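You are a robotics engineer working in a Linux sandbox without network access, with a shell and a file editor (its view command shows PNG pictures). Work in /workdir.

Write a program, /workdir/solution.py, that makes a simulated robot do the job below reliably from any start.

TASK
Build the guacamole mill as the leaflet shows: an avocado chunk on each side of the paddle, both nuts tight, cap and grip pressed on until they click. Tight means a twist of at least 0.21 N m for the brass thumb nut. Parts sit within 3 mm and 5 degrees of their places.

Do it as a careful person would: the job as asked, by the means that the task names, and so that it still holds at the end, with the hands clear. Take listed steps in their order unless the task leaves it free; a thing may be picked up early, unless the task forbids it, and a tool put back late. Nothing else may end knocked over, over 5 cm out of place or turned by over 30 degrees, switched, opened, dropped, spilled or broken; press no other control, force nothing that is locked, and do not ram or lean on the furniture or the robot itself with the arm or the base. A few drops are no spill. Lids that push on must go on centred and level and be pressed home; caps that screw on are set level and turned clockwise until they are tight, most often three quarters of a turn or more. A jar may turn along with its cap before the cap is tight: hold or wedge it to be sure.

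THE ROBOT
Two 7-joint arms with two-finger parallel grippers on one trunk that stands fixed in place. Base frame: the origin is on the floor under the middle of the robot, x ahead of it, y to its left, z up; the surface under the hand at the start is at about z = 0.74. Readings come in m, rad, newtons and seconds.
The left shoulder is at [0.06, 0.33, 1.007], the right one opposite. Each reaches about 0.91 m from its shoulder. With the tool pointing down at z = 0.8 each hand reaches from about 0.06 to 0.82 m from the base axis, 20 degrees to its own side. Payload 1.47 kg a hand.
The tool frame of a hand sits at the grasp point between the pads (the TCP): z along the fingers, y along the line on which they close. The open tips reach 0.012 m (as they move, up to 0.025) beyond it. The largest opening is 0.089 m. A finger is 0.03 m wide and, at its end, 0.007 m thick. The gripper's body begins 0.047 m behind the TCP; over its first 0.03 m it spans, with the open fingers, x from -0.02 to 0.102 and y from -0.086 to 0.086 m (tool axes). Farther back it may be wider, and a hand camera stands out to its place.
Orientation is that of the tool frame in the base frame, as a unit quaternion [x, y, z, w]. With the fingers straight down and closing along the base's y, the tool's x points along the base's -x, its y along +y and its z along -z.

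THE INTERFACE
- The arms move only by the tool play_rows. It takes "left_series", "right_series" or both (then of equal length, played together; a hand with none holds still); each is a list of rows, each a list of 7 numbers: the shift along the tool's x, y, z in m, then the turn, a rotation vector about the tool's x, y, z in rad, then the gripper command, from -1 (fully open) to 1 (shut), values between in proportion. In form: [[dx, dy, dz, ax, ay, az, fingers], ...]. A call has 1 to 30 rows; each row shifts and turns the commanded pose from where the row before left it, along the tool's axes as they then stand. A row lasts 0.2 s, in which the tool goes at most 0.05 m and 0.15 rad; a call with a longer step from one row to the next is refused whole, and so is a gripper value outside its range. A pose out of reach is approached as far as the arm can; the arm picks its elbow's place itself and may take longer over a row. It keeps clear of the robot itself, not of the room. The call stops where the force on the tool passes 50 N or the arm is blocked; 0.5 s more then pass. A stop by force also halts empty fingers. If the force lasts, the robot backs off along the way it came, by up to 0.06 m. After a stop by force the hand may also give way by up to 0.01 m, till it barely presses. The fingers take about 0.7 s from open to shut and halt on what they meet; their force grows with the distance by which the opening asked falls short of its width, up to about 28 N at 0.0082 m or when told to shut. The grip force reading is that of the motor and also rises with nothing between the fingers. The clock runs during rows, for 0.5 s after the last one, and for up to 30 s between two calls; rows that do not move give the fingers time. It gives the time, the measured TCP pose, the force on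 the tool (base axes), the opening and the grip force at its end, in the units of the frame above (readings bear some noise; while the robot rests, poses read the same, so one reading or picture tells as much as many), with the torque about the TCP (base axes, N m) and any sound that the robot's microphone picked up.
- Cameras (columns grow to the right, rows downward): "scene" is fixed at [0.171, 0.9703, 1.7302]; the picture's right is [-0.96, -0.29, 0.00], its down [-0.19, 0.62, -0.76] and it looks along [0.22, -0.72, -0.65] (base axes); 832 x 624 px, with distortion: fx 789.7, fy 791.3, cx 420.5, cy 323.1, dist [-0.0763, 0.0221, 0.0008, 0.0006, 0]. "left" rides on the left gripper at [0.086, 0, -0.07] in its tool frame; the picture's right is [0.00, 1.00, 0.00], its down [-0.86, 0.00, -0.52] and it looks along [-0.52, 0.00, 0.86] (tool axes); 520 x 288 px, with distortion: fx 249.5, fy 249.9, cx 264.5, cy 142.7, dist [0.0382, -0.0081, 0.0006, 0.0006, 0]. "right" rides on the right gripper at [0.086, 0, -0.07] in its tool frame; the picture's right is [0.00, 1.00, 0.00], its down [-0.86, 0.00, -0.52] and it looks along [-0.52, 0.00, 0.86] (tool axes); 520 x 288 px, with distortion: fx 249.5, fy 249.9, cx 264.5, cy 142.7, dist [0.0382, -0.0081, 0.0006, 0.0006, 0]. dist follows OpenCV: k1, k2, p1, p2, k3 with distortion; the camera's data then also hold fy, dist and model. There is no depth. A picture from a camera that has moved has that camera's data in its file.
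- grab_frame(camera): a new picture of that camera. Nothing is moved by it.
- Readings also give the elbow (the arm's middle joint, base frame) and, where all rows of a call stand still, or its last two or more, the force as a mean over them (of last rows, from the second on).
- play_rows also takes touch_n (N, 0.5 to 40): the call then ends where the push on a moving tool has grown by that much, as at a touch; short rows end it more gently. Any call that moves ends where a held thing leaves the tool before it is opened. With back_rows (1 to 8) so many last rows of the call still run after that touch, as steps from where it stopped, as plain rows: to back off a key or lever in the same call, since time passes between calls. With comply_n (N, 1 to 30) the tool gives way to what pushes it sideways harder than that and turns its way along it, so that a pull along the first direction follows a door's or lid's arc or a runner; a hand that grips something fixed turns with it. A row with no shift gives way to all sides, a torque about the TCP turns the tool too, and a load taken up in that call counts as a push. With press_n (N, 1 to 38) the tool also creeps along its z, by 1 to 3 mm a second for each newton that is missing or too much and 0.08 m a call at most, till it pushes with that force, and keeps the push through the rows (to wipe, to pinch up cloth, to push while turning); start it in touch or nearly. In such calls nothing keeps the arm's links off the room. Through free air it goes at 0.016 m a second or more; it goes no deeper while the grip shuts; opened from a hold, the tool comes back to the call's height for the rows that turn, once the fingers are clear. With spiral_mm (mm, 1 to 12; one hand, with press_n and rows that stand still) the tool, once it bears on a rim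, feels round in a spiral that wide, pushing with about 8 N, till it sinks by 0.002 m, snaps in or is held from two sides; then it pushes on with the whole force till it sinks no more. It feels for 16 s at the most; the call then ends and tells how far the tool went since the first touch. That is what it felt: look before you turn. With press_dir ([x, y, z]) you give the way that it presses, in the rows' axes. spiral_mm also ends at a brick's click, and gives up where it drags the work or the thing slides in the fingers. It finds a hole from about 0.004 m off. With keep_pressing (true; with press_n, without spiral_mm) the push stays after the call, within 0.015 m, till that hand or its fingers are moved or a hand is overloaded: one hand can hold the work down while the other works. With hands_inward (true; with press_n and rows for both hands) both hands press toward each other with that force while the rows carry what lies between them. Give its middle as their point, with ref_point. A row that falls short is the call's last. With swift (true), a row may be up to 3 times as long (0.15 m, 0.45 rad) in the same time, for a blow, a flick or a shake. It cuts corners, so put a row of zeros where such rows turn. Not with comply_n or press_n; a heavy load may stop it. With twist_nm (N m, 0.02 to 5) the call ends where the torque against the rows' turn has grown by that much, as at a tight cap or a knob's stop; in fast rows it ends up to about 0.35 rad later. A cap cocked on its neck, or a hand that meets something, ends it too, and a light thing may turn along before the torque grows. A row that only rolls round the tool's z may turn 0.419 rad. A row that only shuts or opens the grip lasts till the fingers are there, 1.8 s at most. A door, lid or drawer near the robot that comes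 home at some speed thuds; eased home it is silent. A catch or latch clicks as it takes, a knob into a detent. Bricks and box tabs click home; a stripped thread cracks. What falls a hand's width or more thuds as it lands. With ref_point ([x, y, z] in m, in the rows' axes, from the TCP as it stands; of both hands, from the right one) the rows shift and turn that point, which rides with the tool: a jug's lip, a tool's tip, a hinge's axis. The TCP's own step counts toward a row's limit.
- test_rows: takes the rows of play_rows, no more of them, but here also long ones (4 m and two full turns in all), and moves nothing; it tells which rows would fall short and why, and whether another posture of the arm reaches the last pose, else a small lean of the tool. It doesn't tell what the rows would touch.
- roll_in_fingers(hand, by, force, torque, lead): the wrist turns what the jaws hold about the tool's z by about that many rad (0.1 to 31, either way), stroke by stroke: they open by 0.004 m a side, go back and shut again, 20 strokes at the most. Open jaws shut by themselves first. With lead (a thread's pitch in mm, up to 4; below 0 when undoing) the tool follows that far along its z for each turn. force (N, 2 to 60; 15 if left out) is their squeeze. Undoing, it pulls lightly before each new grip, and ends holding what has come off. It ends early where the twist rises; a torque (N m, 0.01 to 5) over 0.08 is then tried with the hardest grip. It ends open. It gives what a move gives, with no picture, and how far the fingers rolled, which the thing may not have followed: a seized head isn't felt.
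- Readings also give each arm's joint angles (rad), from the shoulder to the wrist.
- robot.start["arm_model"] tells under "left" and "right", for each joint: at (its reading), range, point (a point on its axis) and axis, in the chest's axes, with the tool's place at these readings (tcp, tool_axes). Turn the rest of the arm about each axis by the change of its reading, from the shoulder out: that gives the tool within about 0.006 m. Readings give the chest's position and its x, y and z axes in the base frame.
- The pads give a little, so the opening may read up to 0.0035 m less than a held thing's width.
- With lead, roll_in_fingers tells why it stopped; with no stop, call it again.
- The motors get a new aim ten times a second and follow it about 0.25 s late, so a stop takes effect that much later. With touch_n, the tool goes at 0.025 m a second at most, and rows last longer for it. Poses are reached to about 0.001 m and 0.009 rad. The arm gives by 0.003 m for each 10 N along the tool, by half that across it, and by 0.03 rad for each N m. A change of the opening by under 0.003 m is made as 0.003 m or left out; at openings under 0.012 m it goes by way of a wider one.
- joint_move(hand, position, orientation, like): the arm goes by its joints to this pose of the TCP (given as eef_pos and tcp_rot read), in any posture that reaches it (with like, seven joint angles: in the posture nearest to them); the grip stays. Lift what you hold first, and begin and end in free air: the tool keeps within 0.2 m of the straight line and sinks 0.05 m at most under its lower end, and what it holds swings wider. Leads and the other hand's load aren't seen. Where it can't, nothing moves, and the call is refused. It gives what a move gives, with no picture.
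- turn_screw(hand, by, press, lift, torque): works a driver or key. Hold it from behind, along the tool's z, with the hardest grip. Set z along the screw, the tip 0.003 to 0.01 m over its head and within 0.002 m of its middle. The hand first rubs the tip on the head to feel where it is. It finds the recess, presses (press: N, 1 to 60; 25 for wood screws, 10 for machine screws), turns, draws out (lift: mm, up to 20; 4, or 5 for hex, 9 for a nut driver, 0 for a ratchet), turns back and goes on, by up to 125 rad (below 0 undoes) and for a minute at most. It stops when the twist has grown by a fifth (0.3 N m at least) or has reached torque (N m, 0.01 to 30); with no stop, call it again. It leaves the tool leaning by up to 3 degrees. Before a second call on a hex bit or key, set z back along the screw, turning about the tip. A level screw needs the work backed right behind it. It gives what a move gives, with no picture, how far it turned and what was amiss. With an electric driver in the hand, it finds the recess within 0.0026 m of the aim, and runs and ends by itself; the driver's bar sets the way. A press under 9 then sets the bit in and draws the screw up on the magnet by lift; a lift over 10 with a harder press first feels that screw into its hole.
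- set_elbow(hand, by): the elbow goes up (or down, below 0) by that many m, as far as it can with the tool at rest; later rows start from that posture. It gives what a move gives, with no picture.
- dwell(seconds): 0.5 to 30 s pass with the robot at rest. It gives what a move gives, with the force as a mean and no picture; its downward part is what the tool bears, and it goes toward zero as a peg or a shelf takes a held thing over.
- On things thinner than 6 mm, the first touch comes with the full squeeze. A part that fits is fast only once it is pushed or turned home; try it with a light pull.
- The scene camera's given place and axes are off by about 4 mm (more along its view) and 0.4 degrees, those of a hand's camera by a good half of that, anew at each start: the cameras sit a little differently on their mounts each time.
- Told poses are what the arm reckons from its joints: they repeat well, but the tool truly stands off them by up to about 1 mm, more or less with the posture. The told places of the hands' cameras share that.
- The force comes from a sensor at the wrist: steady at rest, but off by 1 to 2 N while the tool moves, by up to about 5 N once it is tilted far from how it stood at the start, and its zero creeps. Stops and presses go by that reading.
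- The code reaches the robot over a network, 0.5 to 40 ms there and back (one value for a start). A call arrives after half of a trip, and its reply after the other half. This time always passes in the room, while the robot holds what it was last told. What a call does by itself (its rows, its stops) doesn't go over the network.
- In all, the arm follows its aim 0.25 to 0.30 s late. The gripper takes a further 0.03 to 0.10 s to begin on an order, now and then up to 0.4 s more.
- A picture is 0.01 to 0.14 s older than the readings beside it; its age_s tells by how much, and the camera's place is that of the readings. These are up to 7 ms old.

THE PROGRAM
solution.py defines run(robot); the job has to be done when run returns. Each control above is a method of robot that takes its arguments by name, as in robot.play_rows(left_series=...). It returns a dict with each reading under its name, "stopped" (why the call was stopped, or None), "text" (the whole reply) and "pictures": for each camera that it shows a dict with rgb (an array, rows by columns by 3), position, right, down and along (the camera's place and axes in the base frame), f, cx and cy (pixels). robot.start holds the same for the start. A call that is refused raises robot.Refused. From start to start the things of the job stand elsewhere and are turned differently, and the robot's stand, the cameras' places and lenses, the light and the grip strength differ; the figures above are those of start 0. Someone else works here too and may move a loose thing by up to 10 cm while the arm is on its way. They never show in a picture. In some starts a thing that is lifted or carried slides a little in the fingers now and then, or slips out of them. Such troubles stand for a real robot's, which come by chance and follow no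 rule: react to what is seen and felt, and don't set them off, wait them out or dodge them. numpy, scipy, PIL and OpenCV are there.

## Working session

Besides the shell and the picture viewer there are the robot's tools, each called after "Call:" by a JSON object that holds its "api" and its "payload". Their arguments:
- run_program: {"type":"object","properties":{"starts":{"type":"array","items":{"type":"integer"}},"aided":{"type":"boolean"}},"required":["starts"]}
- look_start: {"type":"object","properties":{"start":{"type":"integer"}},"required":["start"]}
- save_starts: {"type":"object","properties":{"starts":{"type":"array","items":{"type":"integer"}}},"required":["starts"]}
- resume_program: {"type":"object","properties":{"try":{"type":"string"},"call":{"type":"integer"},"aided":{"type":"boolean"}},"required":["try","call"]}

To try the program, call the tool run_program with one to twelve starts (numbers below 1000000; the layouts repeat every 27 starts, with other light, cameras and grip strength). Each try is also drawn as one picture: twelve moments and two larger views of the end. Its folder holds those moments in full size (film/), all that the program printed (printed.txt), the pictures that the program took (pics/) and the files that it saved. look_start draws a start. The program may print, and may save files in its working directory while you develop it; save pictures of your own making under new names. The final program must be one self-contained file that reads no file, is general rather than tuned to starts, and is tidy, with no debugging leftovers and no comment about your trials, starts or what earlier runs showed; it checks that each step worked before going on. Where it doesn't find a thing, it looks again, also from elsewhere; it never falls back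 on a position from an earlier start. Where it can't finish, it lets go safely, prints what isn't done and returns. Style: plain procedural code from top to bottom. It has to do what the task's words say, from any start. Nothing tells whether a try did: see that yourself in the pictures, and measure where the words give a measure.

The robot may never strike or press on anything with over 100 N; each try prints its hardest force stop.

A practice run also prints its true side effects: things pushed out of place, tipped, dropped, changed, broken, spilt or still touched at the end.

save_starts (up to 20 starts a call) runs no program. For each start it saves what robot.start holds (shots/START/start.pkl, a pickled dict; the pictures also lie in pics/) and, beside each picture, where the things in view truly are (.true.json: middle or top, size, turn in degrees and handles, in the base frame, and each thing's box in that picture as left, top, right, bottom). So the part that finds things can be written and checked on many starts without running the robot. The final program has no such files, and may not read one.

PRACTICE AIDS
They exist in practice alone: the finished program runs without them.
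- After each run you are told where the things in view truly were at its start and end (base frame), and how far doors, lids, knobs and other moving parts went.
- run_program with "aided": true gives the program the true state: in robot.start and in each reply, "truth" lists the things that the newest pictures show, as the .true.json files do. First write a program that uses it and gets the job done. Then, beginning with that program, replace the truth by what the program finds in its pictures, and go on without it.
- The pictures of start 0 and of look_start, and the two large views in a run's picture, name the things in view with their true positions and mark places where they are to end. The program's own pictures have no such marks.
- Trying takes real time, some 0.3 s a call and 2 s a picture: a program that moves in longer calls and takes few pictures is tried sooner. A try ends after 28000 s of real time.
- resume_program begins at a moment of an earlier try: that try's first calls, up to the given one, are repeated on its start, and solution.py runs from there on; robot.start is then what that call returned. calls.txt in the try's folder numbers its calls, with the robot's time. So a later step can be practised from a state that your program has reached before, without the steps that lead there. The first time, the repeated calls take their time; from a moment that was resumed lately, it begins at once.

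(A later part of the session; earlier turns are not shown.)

```bash
cd /workdir && cat dev/62_survey.py dev/64_grips.py dev/66_seats.py
```

```text
# ---------------------------------------------------------------- looking over the bench

# Places for the camera over the bench, in the axes of the mill's base: hand, x, y and heading.
LOOKOUTS = (('right', -0.13, -0.05, 1.57), ('right', -0.02, -0.2, 1.57), ('right', -0.13, -0.3, -1.57),
            ('right', 0.03, -0.36, -1.57), ('left', -0.13, 0.36, 1.57), ('left', -0.07, 0.2, -1.57))
SURE = 0.45


def overhead(place, heading):
    """The tool's pose with its camera at a place and looking straight down."""
    axes = pointing_down(heading, CAMERA_DIP)
    return frame(place - axes @ CAMERA_MOUNT[:3, 3], axes)


def find_base():
    """Raises the hands, finds the mill's base and returns the pictures taken."""
    pictures = STATE['robot'].start['pictures']
    views = [make_view(pictures[hand], FULL_OPENING, STATE['mount'][hand]) for hand in HANDS]
    for hand in HANDS:
        if STATE['aim'][hand][2, 3] < 1.07:
            lift(hand, 1.08 - STATE['aim'][hand][2, 3], stride=0.025)
    swing_to('left', PARKED['left'], postures('left', [PARKED['left']])[0][0])
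    for place in ([0.5, -0.08, 1.22], [0.45, -0.25, 1.22], [0.45, 0.08, 1.22]):
        goal = overhead(place, np.pi / 2)
        swing_to('right', goal, postures('right', [goal])[0][0])
        views.append(look('right'))
        for part in sort_out(sightings('base', views) + sightings('deck', views), []):
            if part['kind'] == 'base' and part['score'] > 0.5:
                part.update(pose=part['pose'] @ frame(axes=turn(Z * np.pi * (part['pose'][0, 0] < 0))), placed=True)
                STATE['parts'], STATE['bench'] = [part], part['pose']
                return views[2:]
    raise Setback('the base of the mill is not to be seen')


def find_leaflet(views):
    """Finds the leaflet behind the mill, so that the hands keep clear of it."""
    def pose_of(x, y, heading):
        return STATE['bench'] @ frame([x, y, TABLE_TOP - BOARD_TOP], turn(Z * heading))

    best = np.array([0.17, 0.0, 0.0])
    for scale in (4, 2, 2, 1):
        for step in np.diag([0.007, 0.012, 0.03]) * scale:
            best = max((best + k * step for k in range(-2, 3)), key=lambda at: cover('leaflet', pose_of(*at), views))
    pose = fit('leaflet', pose_of(*best), views, (8, 8, 0.1), (0.1, 0.1, 3))[0]
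    STATE['parts'].append({'kind': 'leaflet', 'pose': pose, 'score': 1.0, 'placed': True})


def loose(kind=None):
    held = STATE['held'] and STATE['held']['part']
    return [part for part in STATE['parts'] if not part['placed'] and part is not held and kind in (None, part['kind'])]


def placed(kind):
    return [part for part in STATE['parts'] if part['placed'] and part['kind'] == kind]


def notice(views, afresh=None):
    """Brings the loose parts up to date with new pictures; looks anew for those in doubt, and for one kind."""
    for view in views:
        view.pop('clear', None)
    parts = loose()
    for part in parts:
        points = body_of(part)[::5]
        seen = [view for view in views if sample(clear_pixels(view), project(view, points)[None]).mean() > 0.6
                and unit(view['eye'][:3, 3] - points[0])[2] > 0.5]
        if seen:
            pose, part['score'] = settle(part['kind'], part['pose'], seen, 3, (5, 3, 2))
            part['pose'] = pose if part['score'] > SURE else part['pose']
    others = [part for part in STATE['parts'] if not any(part is one for one in parts)]
    for kind, traits in KINDS.items():
        known = sum(part['kind'] == kind and part['score'] > SURE for part in STATE['parts'])
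        if known < traits['count'] or kind == afresh:
            parts += sightings(kind, views)
    STATE['parts'] = others + sort_out(parts, others)


def survey(shift=(0, 0)):
    """Takes pictures of the whole bench from above."""
    views = []
    for hand, x, y, heading in LOOKOUTS:
        goal = overhead(apply(STATE['bench'], [x + shift[0], y + shift[1], 0.39]), heading)
        if postures(hand, [goal])[1][0]:
            travel(hand, goal)
            set_opening(hand, FULL_OPENING)
            views.append(look(hand))
    return views


def take_stock():
    """Finds the base, the leaflet and the parts, and with their help the true mounts of the cameras."""
    views = find_base() + survey()
    find_leaflet(views)
    notice(views)
    marks = [part for part in STATE['parts']
             if part['score'] > 0.6 and lean_of(part['pose']) < 2 and part['kind'] not in ('leaflet', 'crank')]
    for hand in HANDS:
        own = [view for view in views if view['hand'] == hand]
        STATE['mount'][hand] = calibrate(own, marks) if own else STATE['mount'][hand]
    for part in loose() + placed('base'):
        part['pose'] = settle(part['kind'], part['pose'], views, 2, (3, 2))[0]


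# ---------------------------------------------------------------- choosing a grip

def pinch(point, width, bite, pitch=0, aside=0, spin=0, roll=0, cost=0.0):
    """A way to hold a part: the pads close on a point of it, so far within their tips and aside (mm, degrees)."""
    axes = turn(Z * np.radians(spin)) @ turn(X * np.radians(roll)) @ pointing_down(0, np.radians(pitch))
    place = np.multiply(point, MM) - axes @ [aside * MM, 0, tip_reach(width * MM) - bite * MM]
    return {'pose': frame(place, axes), 'width': width * MM, 'cost': cost}


def from_above(point, width, depth, pitches=(0, -15, 15), spins=(0,), roll=0):
    """Pinches from above, in which the pads reach so deep under a point at the top of the part."""
    return [pinch(np.subtract(point, Z * (depth - 15 * abs(np.sin(np.radians(pitch))))), width, 0, pitch, 0, spin, roll,
                  cost=abs(pitch) / 10) for pitch in pitches for spin in spins]


def across(height, width, depth, pitches):
    """Pinches for a turned part that lies on its side, in which a corner of the pads reaches so deep past its axis."""
    return [pinch((np.sign(pitch) * depth, 0, height), width, 0, pitch, 15 * np.sign(pitch) * (abs(pitch) < 80),
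                  cost=abs(abs(pitch) - 45) / 25 + 7 / depth) for pitch in pitches]


def tube_grips(length, width):
    return from_above((0, 0, length), width, 20) + across(length - 16, width, 7.5, (-45, 45, -60, 60, -30, 30, -75, 75))


GRIPS = {
    'long spacer': tube_grips(75, 20),
    'short spacer': tube_grips(60, 20),
    'bowl': [grip for side in (-1, 1) for grip in from_above((0, side * 58, 56), 6, 15, roll=-15 * side)],
    'deck': from_above((63.5, 0, 12), 17, 16, spins=(-90, 90)),
    'hopper': [grip for side in (-1, 1) for grip in from_above((0, side * 59.8, 66), 5, 17, roll=-7 * side)],
    'sieve': from_above((0, 0, 19), 22, 13),
    'paddle': from_above((0, 0, 106), 10, 30, (0,), range(0, 180, 15)) + from_above((0, 0, 106), 10, 25, (-15, 15), (0, 90)),
    'chunk': [pinch((x, 0, 19), 42, 4.5, pitch * side, 0, 90 + 90 * side)
              for x, pitch in ((-7, 13), (-7, 11), (-3, 8), (0, 4)) for side in (1, -1)],
    'bridge': from_above((0, 0, 14), 30, 11, spins=(90,)),
    'nut': from_above((0, 0, 14), 29, 11, (0,)),
    'crank': from_above((0, -24, 12), 24, 11, spins=(-90, 90)),
    'cap': from_above((0, 0, 18), 19, 14) + across(10, 19, 6.5, (-45, 45, -60, 60)),
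    'grip': from_above((0, 0, 35), 26, 22) + across(19, 26, 9.5, (-45, 45, -60, 60, -30, 30)),
}
# Further grips that serve only to set a part down where it is easier to take.
ROUGH_GRIPS = {
    'long spacer': [grip for height in (37, 60) for depth in (7.5, 3) for grip in across(height, 20, depth, (-90, 90))],
    'short spacer': [grip for depth in (7.5, 3) for grip in across(30, 20, depth, (-90, 90))],
    'bridge': [grip for y in (-55, 55) for grip in from_above((0, y, 14), 30, 11, (0,), (-90, 90))]
    + [pinch((0, -85, 3), 30, 0, pitch, -15, 90, cost=1) for pitch in (25, 35, 50)],
    'chunk': from_above((-5, 0, 29), 42, 20, (0, -15, 15, -30, 30), (0, 180)),
    'nut': [pinch((0, 0, 8), 29, bite, pitch, aside, cost=4 / bite + abs(aside) / 10 + abs(pitch) / 60)
            for bite in (2.5, 5) for pitch in range(-60, 61, 20) for aside in (-9, 0, 9)],
    'cap': across(8, 19, 6.5, (-90, 90)),
    'grip': across(18, 26, 9.5, (-90, 90)),
}


def symmetries(kind, flips=False):
    """The turns that leave a kind of part looking the same."""
    traits = KINDS[kind]
    turns = [frame(axes=turn(Z * 2 * np.pi * k / traits['turns'])) for k in range(traits['turns'])]
    over = frame(Z * traits['height'], turn(X * np.pi))
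    return turns + [over @ one for one in turns if flips and traits['flips']]


def release_opening(width):
    """How far the fingers open to let go of a part; a wide part leaves little room."""
    return width + (0.008 if width < 0.04 else 0.004)


def best_seat(hand, kind, grip, seats, points):
    """For a part held in a grip: the cost, the part's pose and the tool's pose at the handiest of some seats."""
    best = (np.inf, None, None)
    for seat in sorted(seats, key=lambda seat: seat['cost']):
        if seat['cost'] < best[0]:
            poses = [seat['pose'] @ one @ grip['pose'] for one in seat.get('turns') or symmetries(kind)]
            costs = judge(hand, poses, [release_opening(grip['width']), grip['width']], points, seat['rise']) + seat['cost']
            if costs.min() < best[0]:
                best = (costs.min(), seat, poses[costs.argmin()])
    return best


def plan_pick(part, grips, seats, *without):
    """The handiest way to take a part to one of some seats, if some other parts were not there, or None."""
    kind, plans = part['kind'], []
    points, others = obstacles(*without), obstacles(part, *without)
    stands = [part['pose'] @ one for one in symmetries(kind, flips=True)]
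    for rank, hand in enumerate(hands_for(middle_of(part))):
        for grip in sorted(grips, key=lambda grip: grip['cost']):
            least = min([plan['cost'] for plan in plans], default=np.inf) - grip['cost'] - rank
            at_seat = None
            options = [stand for stand in stands if (stand @ grip['pose'])[2, 2] < -0.45]
            for spare in (0.022, 0.012, 0.006) if options and least > 0 else ():
                costs = judge(hand, [stand @ grip['pose'] for stand in options],
                              [grip['width'] + spare, grip['width']], points, HOVER)
                costs += [2 * ((stand @ grip['pose'])[2, 0] < -0.4) for stand in options]
                if costs.min() < least:
                    at_seat = best_seat(hand, kind, grip, seats, others)[0] if at_seat is None else at_seat
                    cost = costs.min() + at_seat
                    if cost < least:
                        least = cost
                        plans.append({'cost': cost + grip['cost'] + rank, 'hand': hand, 'grip': grip, 'seats': seats,
                                      'stand': options[costs.argmin()], 'opening': grip['width'] + spare})
    return min(plans, key=lambda plan: plan['cost'], default=None)


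# ---------------------------------------------------------------- the places in the mill

# For each kind, in the leaflet's order: the part that shows where it goes, its spots on that part and its
# height there, and the heights above its place at which it may catch on the way down (all in mm).
RODS_AT = [(0, -92), (0, 92)]
PLACES = {
    'long spacer': ('base', RODS_AT, 22, [177]),
    'bowl': ('base', [(0, 0)], 22, [5]),
    'deck': ('base', [(0, 0)], 97, [102]),
    'hopper': ('deck', [(0, 0)], 0, [12]),
    'sieve': ('hopper', [(0, 0)], 3, [10]),
    'paddle': ('sieve', [(0, 0)], 3, [16]),
    'chunk': ('paddle', [(27, 0), (-27, 0)], 0, []),
    'short spacer': ('deck', RODS_AT, 12, [90]),
    'bridge': ('deck', [(0, 0)], 72, [62, 52, 40, 30]),
    'nut': ('bridge', RODS_AT, 14, [16]),
    'crank': ('bridge', [(0, 0)], 40, [22, 12]),
    'cap': ('bridge', [(0, 0)], 52, [10]),
    'grip': ('crank', [(0, -64)], 12, [20]),
}
HOVER = 0.06
# The room that the mill takes up as it grows.
MILL = np.vstack([slab(150, 230, 0, 109, spacing=12), lathe((64, 109), (64, 163)), slab(30, 220, 109, 199, spacing=12)])


def places(kind):
    """The poses of a kind of part in the finished mill."""
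    guide, spots, z, _ = PLACES[kind]
    pose = placed(guide)[0]['pose']
    heading = heading_of(placed('paddle' if kind == 'crank' else guide if KINDS[guide]['turns'] < 3 else 'base')[0]['pose'])
    axes = turn(Z * (heading if guide == 'crank' else wrap(heading, np.pi)))
    return [frame(pose[:3, 3] + axes @ [x * MM, y * MM, z * MM], axes @ turn(Z * np.pi * (x < 0))) for x, y in spots]


def free_seats(kind):
    """Where a part may be let go: at a free place, or, on a rod, some way above it."""
    seats = []
    for index, pose in enumerate(places(kind)):
        if not any(part.get('place') == index for part in placed(kind)):
            for short in (0, 0.02, 0.04, 0.06) if 'spacer' in kind else (0.002, 0.005, 0.009, 0.016, 0.025) if kind == 'chunk' else (0,):
                catches = [height * MM - short for height in PLACES[kind][3]]
                rise = max([0.016 if kind == 'nut' else 0.04 - short, *catches]) + 0.018
                seats.append({'place': index, 'pose': shifted(pose, Z * short), 'short': short, 'catches': catches,
                              'rise': rise, 'cost': short * (5 if catches else 300)})
    return seats


def pick_cost(kind, pose, points):
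    """What it would cost to take a part with a pose in one of the grips that bring it to its place."""
    tools = [pose @ one @ grip['pose'] for grip in GRIPS[kind][:6] for one in symmetries(kind, flips=True)[::2 if
             KINDS[kind]['turns'] > 2 and lean_of(pose) < 45 else 1]]
    tools, width = [tool for tool in tools if tool[2, 2] < -0.45], GRIPS[kind][0]['width']
    return judge(hands_for(pose[:3, 3])[0], tools, [width + 0.012, width], points, HOVER).min() if tools else np.inf


def spare_seats(part):
    """Free spots on the bench where a part may be set down, upright or else on its side, and be taken again with ease."""
    kind, seats = part['kind'], []
    others = np.vstack([obstacles(part), apply(placed('base')[0]['pose'], MILL)])
    taken = cKDTree(np.vstack([others[others[:, 2] > BOARD_TOP + 2 * MM], body_of(part)])[:, :2])
    spots = apply(STATE['bench'], np.stack(np.meshgrid(np.arange(-0.21, 0.24, 0.01), np.arange(-0.5, 0.51, 0.01), [0]), -1))
    spots = spots.reshape(-1, 3)
    reach = np.hypot(spots[:, 0] - 0.06, np.abs(spots[:, 1]) - 0.33)
    spots = spots[(reach > 0.26) & (reach < 0.66) & (taken.query(spots[:, :2])[0] > 0.03)]
    for lean in (0, 90) if lean_of(part['pose']) > 70 and kind != 'nut' else (0,):
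        for heading in np.arange(1 if KINDS[kind]['turns'] > 2 and not lean else 4) * np.pi / 2:
            shape = resting(kind, np.zeros(3), heading, lean, 0)
            plan = np.unique(np.round(apply(shape, KINDS[kind]['body'])[:, :2] / 0.008), axis=0) * 0.008
            points = spots[:, None] + np.c_[plan, np.zeros(len(plan))]
            room, beyond = taken.query(points[..., :2], distance_upper_bound=0.1)[0].min(1), off_board(points)
            costs = np.linalg.norm(spots - middle_of(part), axis=1) + 6 * np.exp(-room / 0.03) + lean / 30
            costs[(room < 0.016) | (beyond.max(1) > -0.006) & (beyond.min(1) < 0.015)] = np.inf
            for _ in range(5):
                spot, cost = spots[costs.argmin()], costs.min()
                costs[np.linalg.norm(spots - spot, axis=1) < 0.06] = np.inf
                pose = shifted(shape, [*spot[:2], ground(spot)])
                cost += pick_cost(kind, pose, others) if np.isfinite(cost) else 0
                seats += [{'pose': shifted(pose, Z * short), 'short': short, 'catches': [], 'rise': HOVER,
                           'cost': cost + 100 * short} for short in ((0, 0.005, 0.011) if kind == 'nut' else (0,))]
    return sorted([seat for seat in seats if np.isfinite(seat['cost'])], key=lambda seat: seat['cost'])[:12]


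def plan_aside(part, *without):
    return plan_pick(part, GRIPS[part['kind']] + ROUGH_GRIPS.get(part['kind'], []), spare_seats(part), *without)


def first_to_move(part, plan_for):
    """The loose neighbour of a part without which there would be a plan for it, or None."""
    near = cKDTree(body_of(part))
    gaps = [(near.query(body_of(other))[0].min(), other) for other in loose() if other is not part]
    for gap, other in sorted(gaps, key=lambda pair: pair[0])[:3]:
        if gap < 0.07 and plan_for(other) and plan_aside(other):
            return other
    return None


def in_the_way(part):
    """Which part to set aside, if there is no way to bring a part straight to its place: a neighbour or the part itself."""
    seats = free_seats(part['kind'])
    return (first_to_move(part, lambda other: plan_pick(part, GRIPS[part['kind']], seats, other))
            or plan_aside(part) and part or first_to_move(part, lambda other: plan_aside(part, other)))


def under_deck():
    """The loose parts that could not be taken from under the deck's edge."""
    deck = cKDTree(apply(places('deck')[0], DECK)[:, :2])
    return [part for part in loose() if part['kind'] not in ('deck', 'bridge') and deck.query(body_of(part)[:, :2])[0].min() < 0.042]
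```

```bash
cd /workdir && cat dev/70_steps.py dev/dbg.py dev/e4.py dev/build.sh dev/lg.sh dev/tool.py dev/plantest.py
```

```text
# ---------------------------------------------------------------- taking a part

def close_look(part):
    """Looks from above at where a loose part was; returns it as it lies now and the picture, or None."""
    kind, spot = part['kind'], middle_of(part)
    size = np.ptp(KINDS[kind]['body'], axis=0).max()
    view = view_of(spot, 0.18 + size / 2, heading=0 if size > 0.2 else None)
    notice([view], afresh=kind)
    seen = [other for other in loose(kind) if other['score'] > SURE and np.linalg.norm(middle_of(other) - spot) < 0.025]
    log('close look', kind, [(round(p['score'], 2), middle_of(p), round(lean_of(p['pose']))) for p in loose(kind)])
    return {'part': max(seen, key=lambda other: other['score']), 'view': view} if seen else None


def find(kind, choice=0):
    """Finds a loose part of a kind, if need be by looking over the whole bench again; returns it and a picture."""
    for shift in (None, (0, 0), (0.06, 0.07), (-0.04, -0.08)):
        if shift:
            notice(survey(shift), afresh=kind)
        for _ in range(3):
            known = sorted([part for part in loose(kind) if part['score'] > SURE], key=lambda part: lean_of(part['pose']))
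            found = known and close_look(known[choice % len(known)])
            if found:
                return found['part'], found['view']
    raise Setback(f'no {kind} is to be seen')


def hover_over(part, plan, views):
    """Brings the open hand over a part and looks whether it is still there; returns its pose for the grip."""
    hand, grip, kind = plan['hand'], plan['grip'], part['kind']
    travel(hand, shifted(plan['stand'] @ grip['pose'], Z * HOVER))
    set_opening(hand, plan['opening'])
    if part['placed']:
        return plan['stand']
    view = look(hand)
    pose = settle(kind, part['pose'], [view, *views], 2, (6, 3, 2))[0]
    share = fit(kind, pose, [view], (1, 1, 1), (0.3, 0.3, 1), reaches=(4, 3))[1]
    log('hover', kind, round(share, 2), pose[:3, 3] - part['pose'][:3, 3], round(lean_of(pose)))
    if share < 0.3:
        raise Setback(f'the {kind} is no longer where it was')
    spin = swing(plan['stand'][:3, 2], pose[:3, 2] * np.sign(pose[:3, 2] @ plan['stand'][:3, 2]))
    stand = pose @ inverse(part['pose']) @ plan['stand']
    part['pose'] = pose
    return frame(stand[:3, 3], spin @ plan['stand'][:3, :3]) if KINDS[kind]['turns'] > 2 else stand


def held_pose():
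    return tool_pose(STATE['held']['hand']) @ STATE['held']['pose']


def tool_for(pose):
    """The tool's pose at which the held part has a pose."""
    return pose @ inverse(STATE['held']['pose'])


def check_hold(resting_still=False):
    """Finds in a picture how the held part sits in the fingers, where it may have slid or swung."""
    held = STATE['held']
    view, kind = look(held['hand']), held['part']['kind']
    tool = view['tool']
    pads = apply(tool, Z * (tip_reach(held['width']) - 0.007))
    axes = np.c_[unit(np.cross(tool[:3, 1], Z)), tool[:3, 1], unit(np.cross(np.cross(tool[:3, 1], Z), tool[:3, 1]))]
    roll = 4 if kind in ('bowl', 'hopper') else 0.4
    doubts = [((1.2, 0.3, 0.3), (roll, 0.5, 0.4), (5, 3, 2))] if resting_still else [
        ((0.3, 0.2, 0.6), (roll, 1, 0.4), (5, 3, 2)), ((1, 0.3, 4), (roll, 5, 0.6), (16, 10, 6, 3, 2))]
    fits = [fit(kind, tool @ held['pose'], [view], shift, tip, axes, pads, reaches) for shift, tip, reaches in doubts]
    for pose, share in fits:
        change = inverse(tool @ held['pose']) @ pose
        log('in hand', round(share, 2), (tool @ held['pose'])[:3, :3] @ change[:3, 3] @ axes, np.degrees(turn_of(pose @ inverse(tool @ held['pose'])) @ axes))
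    pose, share = fits[-1] if fits[-1][1] > fits[0][1] + 0.08 else fits[0]
    held['pose'] = inverse(tool) @ pose
    return share


def take(part, plan, views=()):
    """Goes down on a part, closes the fingers on it and lifts it."""
    hand, grip, kind = plan['hand'], plan['grip'], part['kind']
    stand = hover_over(part, plan, views)
    goal = stand @ grip['pose']
    go(hand, shifted(goal, Z * 0.045), stride=0.01)
    stopped = move(hand, shifted(goal, Z * 0.02), stride=0.004, touch_n=4) or move(hand, goal, stride=0.003, touch_n=4)
    if stopped and tool_pose(hand)[2, 3] > goal[2, 3] + 2 * MM:
        raise Setback(f'the fingers met something on their way to the {kind}')
    set_opening(hand, grip['width'] - 1.2 * MM if kind == 'chunk' else 0)
    width = float(reading(hand, 'width'))
    if abs(width - grip['width']) > 4.5 * MM or width < 0.7 * MM:
        set_opening(hand, plan['opening'])
        raise Setback(f'the fingers did not close on the {kind} as they should')
    miss = turn_of(inverse(tool_pose(hand)) @ goal), (inverse(tool_pose(hand)) @ goal)[:3, 3]
    STATE['held'] = {'hand': hand, 'part': part, 'width': grip['width'], 'from': stand,
                     'pose': frame(miss[1] * [1, 0, 1], turn(miss[0] * Y)) @ inverse(grip['pose'])}
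    if not part['placed'] and kind in ('deck', 'bridge', 'crank') and stand[2, 3] > BOARD_TOP + 6 * MM:
        STATE['cradles'].append(body_of(part)[KINDS[kind]['body'][:, 2] < 7 * MM])
    part['placed'] = False
    check_hold(resting_still=True)
    go(hand, shifted(STATE['aim'][hand], Z * 0.012), stride=0.004)
    lift(hand, HOVER - 0.012)


# ---------------------------------------------------------------- setting a part down

def carry_to(seats):
    """Carries the held part to over the handiest of some seats; returns the seat with the part's pose in it."""
    held = STATE['held']
    hand, kind = held['hand'], held['part']['kind']
    for _ in range(3):
        grip = {'pose': inverse(held['pose']), 'width': held['width']}
        _, seat, tool = best_seat(hand, kind, grip, seats, obstacles(held['part']))
        if seat is None:
            raise Setback(f'there is no room to set the {kind} down as it is held')
        goal = tool @ held['pose']
        travel(hand, shifted(tool, Z * seat['rise']))
        if check_hold() < 0.25:
            raise Setback(f'the {kind} does not sit in the fingers as it should')
        if np.linalg.norm(turn_of(grip['pose'] @ held['pose'])) < 0.06:
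            return {**seat, 'pose': goal}
    raise Setback(f'the {kind} keeps shifting in the fingers')


def height_over(seat):
    return held_pose()[2, 3] - seat['pose'][2, 3]


def sink(seat, end, touch):
    """Lowers the held part straight to a height over its seat, slowly where it may catch; returns whether it met something."""
    hand, height, rows = STATE['held']['hand'], height_over(seat), []
    down, goal = -STATE['aim'][hand][2, :3], shifted(STATE['aim'][hand], Z * (end - height))
    while height > end + 1e-4:
        near = any(-4 * MM < height - catch < 6 * MM for catch in [*seat['catches'], 0])
        step = min(1.3 * MM if near else 4 * MM, height - end)
        rows.append([*(down * step).tolist(), 0, 0, 0, STATE['fingers'][hand]])
        height -= step
    stopped = play(hand, rows, touch_n=touch)
    note_aim(hand, goal, stopped)
    return bool(stopped)


def feel_in(force=8):
    """Feels round for the way in, with the held part bearing on a rim."""
    hand = STATE['held']['hand']
    reply = stand_still(hand, 2, press_n=force, spiral_mm=4, press_dir=(-tool_pose(hand)[2, :3]).tolist())
    log([(k, v) for k, v in reply.items() if 'went' in k])


def lower_into(seat, end=0.0):
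    """Lowers the held part into its seat, down to a height over it, and feels for the way in where it catches."""
    hand, kind = STATE['held']['hand'], STATE['held']['part']['kind']
    top = max([0.004, *seat['catches']])
    go(hand, *[tool_for(shifted(seat['pose'], Z * (top + height))) for height in (0.014, 0.007)], stride=0.004)
    log('over', held_pose()[:3, 3] - seat['pose'][:3, 3], np.degrees(turn_of(held_pose() @ inverse(seat['pose']))))
    felt, before = 0, np.inf
    for _ in range(10):
        met = sink(seat, end - (0 if seat['short'] else 2.5 * MM), touch=2.5 if kind == 'chunk' else 4)
        height = height_over(seat)
        log('height', round(height, 4), held_pose()[:2, 3] - seat['pose'][:2, 3])
        check_still_held()
        if not met or height < end + 2.5 * MM:
            return
        if height > before - MM:
            if felt == 2 or not any(abs(height - catch) < 5 * MM for catch in seat['catches']):
                break
            feel_in()
            felt += 1
        before = height
    raise Setback(f'the {kind} does not go into its place')


def check_still_held():
    held = STATE['held']
    if reading(held['hand'], 'width') < max(held['width'] - 6 * MM, 0.5 * MM):
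        raise Setback(f"the {held['part']['kind']} has left the fingers")


def let_go(seat):
    """Opens the fingers a little and draws the hand straight up."""
    held = STATE['held']
    hand, part, spot = held['hand'], held['part'], held_pose()[:2, 3]
    set_opening(hand, release_opening(held['width']))
    part['pose'] = frame([*spot, seat['pose'][2, 3] - seat['short']], seat['pose'][:3, :3])
    part.update(placed='place' in seat, place=seat.get('place'), score=1.0)
    STATE['held'] = None
    lift(hand, 0.02, stride=0.005)
    lift(hand, seat['rise'] - 0.02, stride=0.02)
    return part


def set_aside(part):
    """Moves a loose part to a free spot where it is easy to take."""
    found = close_look(part)
    plan = found and plan_aside(found['part'])
    if not plan:
        raise Setback(f"there is no way to move the {part['kind']} aside")
    take(found['part'], plan, [found['view']])
    set_down(plan['seats'])


def set_down(seats):
    seat = carry_to(seats)
    lower_into(seat)
    let_go(seat)


# ---------------------------------------------------------------- looking at the mill

def measure(part, view):
    """Finds where a placed part sits; returns the share of its outline that shows.

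    The plates go with the rods, so all that is built moves with them."""
    order = ['base', *PLACES]
    above = [other for other in STATE['parts'] if other['placed'] and other['kind'] in order[order.index(part['kind']) + 1:]
             and other['kind'] not in ('paddle', 'sieve')]
    view = {**view, 'hidden': [outline(view, corners(body_of(other)))[3] for other in above]}
    spin = 4 if KINDS[part['kind']]['turns'] < 3 else 0.01
    pose, share = fit(part['kind'], part['pose'], [view], (3, 3, 0.2), (0.02, 0.02, spin), reaches=(8, 5, 3, 2))
    log('measure', part['kind'], round(share, 2), pose[:3, 3], pose[:3, 3] - part['pose'][:3, 3], round(np.degrees(heading_of(pose)), 1))
    if share > 0.3:
        change = pose @ inverse(part['pose'])
        for other in STATE['parts'] if part['kind'] in ('base', 'deck', 'bridge') else [part]:
            if other['placed'] and other['kind'] != 'leaflet':
                other['pose'] = change @ other['pose']
        part['seen by'] = view['hand']
    return share


def inspect(hand, kinds):
    """Looks at the mill from above and measures its top plate and the placed parts of some kinds."""
    plate = (placed('bridge') or placed('deck') or placed('base'))[0]
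    view = view_of(apply(plate['pose'], Z * 0.02), 0.22, heading=0, hand=hand)
    for part in [plate, *[part for kind in kinds if kind != plate['kind'] for part in placed(kind)]]:
        part['score'] = measure(part, view)


# ---------------------------------------------------------------- the steps

def put_in(kind, choice):
    """One try at bringing a part of a kind to its place."""
    part, view = find(kind, choice)
    plan = plan_pick(part, GRIPS[kind], free_seats(kind))
    if plan is None:
        return set_aside(in_the_way(part) or part)
    hand, guide = plan['hand'], PLACES[kind][0]
    log('plan', hand, round(plan['cost'], 2), plan['opening'], 'tool lean %.0f' % (180 - lean_of(plan['stand'] @ plan['grip']['pose'])))
    if placed(guide)[0].get('seen by') != hand:
        inspect(hand, [guide])
    take(part, plan, [view])
    seat = carry_to(free_seats(kind))
    lower_into(seat)
    let_go(seat)
    inspect(hand, [kind])


import pickle as _pk, time as _tm, base64 as _b64, zlib as _zl, traceback as _tb
np.set_printoptions(precision=4, suppress=True, linewidth=200, legacy='1.25') if np.__version__ >= '2' else np.set_printoptions(precision=4, suppress=True, linewidth=200)
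_command = command
_LOG = {'n': 0}
def log(*a):
    with open('log.txt', 'a') as f: print('%6.1f' % STATE['readings']['time'], *a, file=f)
def checkpoint(name):
    d = {k: v for k, v in STATE.items() if k not in ('robot', 'readings')}
    d['readings'] = {k: v for k, v in STATE['readings'].items() if k not in ('pictures', 'truth', 'text')}
    d['start'] = {k: STATE['robot'].start[k] for k in ('arm_model', 'chest position')}
    _pk.dump(d, open('ck%03d.pkl' % _LOG['n'], 'wb')); log('=====', name, 'checkpoint', _LOG['n'])
def restore(robot, blob, n):
    d = _pk.loads(_zl.decompress(_b64.b64decode(blob)))
    robot.start.update(d.pop('start')); STATE.update(d, robot=robot); _LOG['n'] = n
def command(name, **k):
    h = k.get('hand') or k.get('camera') or ('left' if 'left_series' in k else 'right')
    _LOG['n'] += 1
    try:
        r = _command(name, **k)
    except Setback as e:
        log('#%d' % _LOG['n'], name, 'REFUSED', e); raise
    if name == 'grab_frame':
        _pk.dump({'pic': r['pictures'][h], 'hand': h, 'width': STATE['readings'].get(h + '_width'), 'mount': STATE['mount'].get(h), 'truth': r.get('truth'), 'tag': _LOG.get('tag'), 'parts': STATE.get('parts'), 'held': STATE.get('held'), 'bench': STATE.get('bench'), 'cradles': STATE.get('cradles')}, open('v%03d.pkl' % _LOG['n'], 'wb'))
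        log('#%d' % _LOG['n'], 'look', h)
    elif name != 'test_rows':
        o = {a: b for a, b in k.items() if not a.endswith('series') and a not in ('press_dir', 'hand', 'position', 'orientation', 'like')}
        extra = {a: b for a, b in r.items() if not a.startswith(('left_', 'right_', 'chest', 'left j', 'right j')) and a not in ('time', 'text', 'stopped', 'pictures', 'truth')}
        log('#%d' % _LOG['n'], name[:4], h[0], o or '', np.array(r[h + '_eef_pos']), 'F', r[h + '_ft_force'], 'T', r[h + '_ft_torque'], 'w', r[h + '_width'], r[h + '_gripper_force'], (r['stopped'] or '').replace('the force on the tool changed by as much as was asked', 'TOUCH').split('; the commanded')[0][:200], extra or '')
    return r


def run(robot):
    if RESUME: restore(robot, *RESUME)
    else:
        get_ready(robot)
        take_stock()
        for p in STATE['parts']: log(p['kind'], '%.2f' % p['score'], middle_of(p), '%.0f' % lean_of(p['pose']))
    try:
        for kind in list(PLACES)[:9]:
            for attempt in range(6):
                if len(placed(kind)) < KINDS[kind]['count']:
                    _LOG['tag'] = kind
                    checkpoint(kind)
                    if kind == 'deck' and under_deck(): set_aside(under_deck()[0])
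                    else: put_in(kind, 0)
    except Setback as e:
        print('setback', kind, e); log('SETBACK', e); look('right'); look('left')
#!/bin/bash
# usage: [CK=runs/x/ckNNN.pkl] build.sh [extra files...]
cd /workdir; cat dev/[1-7][0-9]_*.py "$@" > solution.py
if [ $# -gt 0 ]; then python3 - <<P >> solution.py
import base64,zlib
ck="$CK"
print('\nRESUME =', (base64.b64encode(zlib.compress(open(ck,'rb').read())).decode(), int(ck[-7:-4])) if ck else None)
P
fi
python3 -m py_compile solution.py && wc -l solution.py; python3 -m pyflakes solution.py 2>/dev/null
#!/bin/bash
# compact log: lg.sh run [from-pattern]
sed -n "/${2:-=====}/,\$p" /workdir/runs/$1/log.txt | grep -v '#[0-9]* join' | grep -v '#.* play .  \[.*[0-9]  $' | sed 's/array(//g; s/stopped in row/row/; s/ (right hand)//; s/ (left hand)//; s/{.stopped.*//; s/  */ /g' | cut -c1-${W:-170}
import sys,pickle,glob,json,os
for f in sorted(glob.glob('/workdir/dev/[1-7][0-9]_*.py')): exec(compile(open(f).read(),f,'exec'))
np.set_printoptions(precision=4,suppress=True,linewidth=170)
log=lambda *a: None
def start_mount(s,h):
    st=pickle.load(open(f'/workdir/shots/{s}/start.pkl','rb'))
    return calibrate([make_view(st['pictures'][h],0.089,CAMERA_MOUNT)])
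def oldview(run,name,s,h,w=0.089):
    return make_view(pickle.load(open(f'/workdir/runs/{run}/{name}.pkl','rb')),w,start_mount(s,h))
def rectify(v,o,a,b,ra,rb,res,grid=0.005):
    A,B=np.meshgrid(np.arange(ra[0],ra[1],res),np.arange(rb[1],rb[0],-res))
    uv=project(v,np.array(o)+A[...,None]*np.array(a)+B[...,None]*np.array(b)).astype(np.float32)
    im=cv2.remap(v['image'],uv[...,0],uv[...,1],cv2.INTER_CUBIC)
    im=(255*(im.clip(0,255)/255)**0.8).astype(np.uint8)[:,:,::-1].copy(); ov=im.copy()
    for k in range(-60,61):
        col=(0,0,255) if k==0 else (255,0,0) if k%2==0 else (255,255,0)
        c=int(round((k*grid-ra[0])/res)); cv2.line(ov,(c,0),(c,im.shape[0]),col,1)
        c=int(round((rb[1]-k*grid)/res)); cv2.line(ov,(0,c),(im.shape[1],c),col,1)
    return cv2.addWeighted(im,0.65,ov,0.35,0)
def side(v,o,ra,rb,res,grid=0.005):
    d=unit((np.array(o)-v['eye'][:3,3])*[1,1,0]); return rectify(v,o,np.cross(d,Z),Z,ra,rb,res,grid)
def tile(ims,out='/workdir/m.png',W=1900):
    rows=[[]];x=0
    for i in ims:
        if x+i.shape[1]>W and rows[-1]: rows.append([]);x=0
        rows[-1].append(i);x+=i.shape[1]+4
    H=sum(max(i.shape[0] for i in r)+4 for r in rows);Wd=max(sum(i.shape[1]+4 for i in r) for r in rows);O=np.zeros((H,Wd,3),np.uint8);y=0
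    for r in rows:
        x=0
        for i in r: O[y:y+i.shape[0],x:x+i.shape[1]]=i;x+=i.shape[1]+4
        y+=max(i.shape[0] for i in r)+4
    cv2.imwrite(out,O)
class Fake:
    class Refused(Exception): pass
    def __init__(s,n): s.start=pickle.load(open(f'/workdir/shots/{n}/start.pkl','rb'))
def load(path):
    d=pickle.load(open(path,'rb')); v=make_view(d['pic'],d['width'] if d['width'] is not None else 0.089,d['mount']); v['rec']=d; v['name']=path; return v
def views(run): return [load(f) for f in sorted(glob.glob(f'/workdir/runs/{run}/v*.pkl'))]
def show(v,scale=1,text=None):
    im=cv2.resize((255*(v['image'].clip(0,255)/255)**0.8).astype(np.uint8)[:,:,::-1],None,fx=scale,fy=scale,interpolation=cv2.INTER_CUBIC).copy()
    cv2.putText(im,text or (os.path.basename(v['name'])[:4]+' '+str(v['rec']['tag'])),(3,14),0,0.5,(0,255,255),1); return im
def tri(*pairs):
    A=np.zeros((3,3));B=np.zeros(3)
    for v,px in pairs:
        d=unit(rays(v,px));M=np.eye(3)-np.outer(d,d);A+=M;B+=M@v['eye'][:3,3]
    return np.linalg.solve(A,B)
NAMES={'mill base':'base','little blue bowl':'bowl','hopper deck':'deck','steel hopper':'hopper','sieve disc':'sieve','mashing paddle':'paddle','peeled avocado chunk':'chunk','bearing bridge':'bridge','black crank':'crank','brass thumb nut':'nut','brass shaft cap':'cap','green crank grip':'grip','long spacer':'long spacer','short spacer':'short spacer','mill leaflet':'leaflet'}
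def true_pose(t):
    k=NAMES[t['name']]; b=KINDS[k]['body']; c=(b.min(0)+b.max(0))/2
    R=turn(Z*np.radians(t['yaw']+90))
    return k,frame(np.array(t['centre'])-R@c,R)
def draw(im,v,kind,pose,scale,col=(0,255,0)):
    for c,sp,px,n in contours(v,kind,pose):
        for p in px: cv2.circle(im,tuple(np.round(((p+.5)*scale-.5)*16).astype(int).tolist()),10,col,-1,cv2.LINE_AA,4)
def crop(im,v,kind,pose,scale,pad=14):
    p=project(v,apply(pose,KINDS[kind]['body'])); lo=np.maximum((p.min(0)-pad)*scale,0).astype(int); hi=np.maximum((p.max(0)+pad)*scale,1).astype(int); return im[lo[1]:hi[1],lo[0]:hi[0]].copy()
def surveys():
    out={}
    for s in (0,1,2,5,7,11,12,14):
        out[s]=[]
        for n,h in (('s0','left'),('s1','right'),('s2','right')):
            v=oldview(f'008_start{s}',n,s,h); v['truth']=pickle.load(open(f'/workdir/runs/008_start{s}/{n}.pkl','rb'))['truth']; v['name']=f'{s}{n}'; v['rec']={'tag':''}; out[s].append(v)
    return out
sys.path.insert(0,'/workdir')
def alltruth(s,V=()):
    T={}
    for f in glob.glob(f'/workdir/shots/{s%27}/pics/*.true.json'):
        for t in json.load(open(f))['things']: T[t['name'],tuple(np.round(t['centre'],2))]=t
    for v in V:
        for t in v.get('truth') or []: T[t['name'],tuple(np.round(t['centre'],2))]=t
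    return [t for t in T.values() if t['name'] in NAMES]
def compare(parts,T):
    o=''; used=set()
    for p in parts:
        b=KINDS[p['kind']]['body']; c=apply(p['pose'],(b.min(0)+b.max(0))/2)
        C=[t for t in T if NAMES[t['name']]==p['kind']]
        if not C: o+=' ?%s(%.2f,%s,L%d)'%(p['kind'],p['score'],np.round(c,3),lean_of(p['pose'])); continue
        t=min(C,key=lambda t:np.linalg.norm(c-t['centre'])); e=(c-t['centre'])*1000; used.add(id(t))
        dl=min(lean_of(p['pose']),180-lean_of(p['pose']))-min(t['tilt'],180-t['tilt'])
        if np.abs(e).max()>3.5 or abs(dl)>6 or p['score']<0.5: o+=' %s(%.2f e%s L%d/%d)'%(p['kind'],p['score'],np.round(e).astype(int),lean_of(p['pose']),t['tilt'])
    for k in KINDS:
        n=sum(p['kind']==k for p in parts)
        if n<KINDS[k]['count'] and k!='leaflet': o+=' MISSING '+k
    return o
def setup(run,s):
    STATE.pop('bench',None); get_ready(Fake(s%27)); V=views(run)
    for v in V: v['truth']=v['rec']['truth']
    p=[p for p in sort_out(sightings('base',V[:2])+sightings('deck',V[:2]),[]) if p['kind']=='base'][0]
    p.update(pose=p['pose'] @ frame(axes=turn(Z * np.pi * (p['pose'][0, 0] < 0))), placed=True)
    STATE['parts'],STATE['bench']=[p],p['pose']
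    for v in V: v.pop('clear',None)
    return V
def overlay(V,parts,scale=1.2):
    ims=[]
    for v in V:
        im=show(v,scale)
        for p in parts: draw(im,v,p['kind'],p['pose'],scale)
        ims.append(im)
    return ims
def why(hand,poses,openings,points,rise):
    poses=np.array(poses); angles,good=postures(hand,poses); above,ga=postures(hand,[shifted(p,Z*rise) for p in poses],angles); ag=arm_gaps(hand,angles,points)
    for i,p in enumerate(poses):
        B=hand_boxes(openings[0]); gs=[min(gap_to(points,shifted(p,Z*h),b[None]) for h in np.linspace(0,rise,3)) for b in B]
        print('   hd %4.0f tilt %2.0f'%(np.degrees(np.arctan2(p[1,0],p[0,0])),180-lean_of(p)),good[i],ga[i],angles[i].round(2),'dq %.2f arm %.3f head %.4f gap %.4f box %d'%(np.abs(above[i]-angles[i]).max(),ag[i],min(headroom(p,hand_boxes(o)) for o in openings),min(gs),np.argmin(gs)))
def build_to(last):
    for kind in PLACES:
        if kind==last: return
        for n in range(KINDS[kind]['count']):
            L=loose(kind)
            if L: STATE['parts']=[p for p in STATE['parts'] if p is not L[0]]
            STATE['parts'].append({'kind':kind,'pose':places(kind)[n],'placed':True,'score':1,'place':n})
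def at(run,n,start=None):
    v=load(f'/workdir/runs/{run}/v{n:03d}.pkl'); r=v['rec']
    if 'robot' not in STATE: get_ready(Fake(int(run.split('start')[1])%27))
    STATE['parts'],STATE['held']=r['parts'],r['held']; STATE['cradles']=r.get('cradles') or []
    STATE['bench']=r['bench'] if r.get('bench') is not None else r['parts'][0]['pose']
    return v
def pic(run,n,scale=1.2,model=True):
    v=at(run,n); im=show(v,scale)
    if model:
        for p in STATE['parts']:
            if STATE['held'] and p is STATE['held']['part']: draw(im,v,p['kind'],v['tool']@STATE['held']['pose'],scale,(0,0,255))
            else: draw(im,v,p['kind'],p['pose'],scale)
    return im
exec(open('/workdir/dev/tool.py').read())
import time
def scene(s):
    STATE.pop('bench',None); get_ready(Fake(s)); P=[]
    for t in alltruth(s):
        k,p=true_pose(t)
        if k=='leaflet' or any(q['kind']==k and np.linalg.norm(q['pose'][:2,3]-p[:2,3])<0.005 for q in P): continue
        if t['tilt']>1:
            if t['tilt']<80: continue
            p=resting(k,np.array(t['centre']),np.radians(t['yaw']),90,0.74 if t['centre'][2]<0.756 else 0.752)
        else: p[2,3]=min([0.752,0.761,0.74],key=lambda z:abs(z-p[2,3]))
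        P.append({'kind':k,'pose':p,'placed':k=='base','score':1})
    STATE['parts']=P; STATE['bench']=placed('base')[0]['pose']
    P.append({'kind':'leaflet','pose':STATE['bench']@frame([0.17,0.02,-0.012]),'placed':True,'score':1})
def fake_aside(p):
    pl=plan_aside(p); seats=pl and pl['seats']
    if not pl: return ' %s:NOASIDE'%p['kind']
    c,seat,tool=best_seat(pl['hand'],p['kind'],pl['grip'],seats,obstacles(p)); p['pose']=shifted(tool@inverse(pl['grip']['pose']),-Z*seat['short'])
    return ' %s>%s'%(p['kind'][:6],(apply(inverse(STATE['bench']),middle_of(p))[:2]*1000).astype(int))
if __name__=='__main__':
  for s in map(int,sys.argv[1:]):
    scene(s); o=''; t0=time.time()
    for kind in PLACES:
        if kind=='deck':
            for p in under_deck(): o+=fake_aside(p)
        for n in range(KINDS[kind]['count']):
            L=sorted(loose(kind),key=lambda p:lean_of(p['pose'])); place=free_seats(kind)[0]['place']
            if L:
                p=L[0]; pl=plan_pick(p,GRIPS[kind],free_seats(kind))
                for _ in range(2):
                  if not pl:
                    o+=fake_aside(in_the_way(p) or p); pl=plan_pick(p,GRIPS[kind],free_seats(kind))
                if pl:
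                    c,seat,tool=best_seat(pl['hand'],kind,pl['grip'],free_seats(kind),obstacles(p)); place=seat['place']
                    o+=' %s:%s%.1f'%(kind[:3],pl['hand'][0],pl['cost'])
                else: o+=' %s:NOPLAN'%kind
                STATE['parts']=[q for q in STATE['parts'] if q is not p]
            STATE['parts'].append({'kind':kind,'pose':places(kind)[place],'placed':True,'score':1,'place':place})
    print(s,'%.0fs'%(time.time()-t0),o,flush=True)
```

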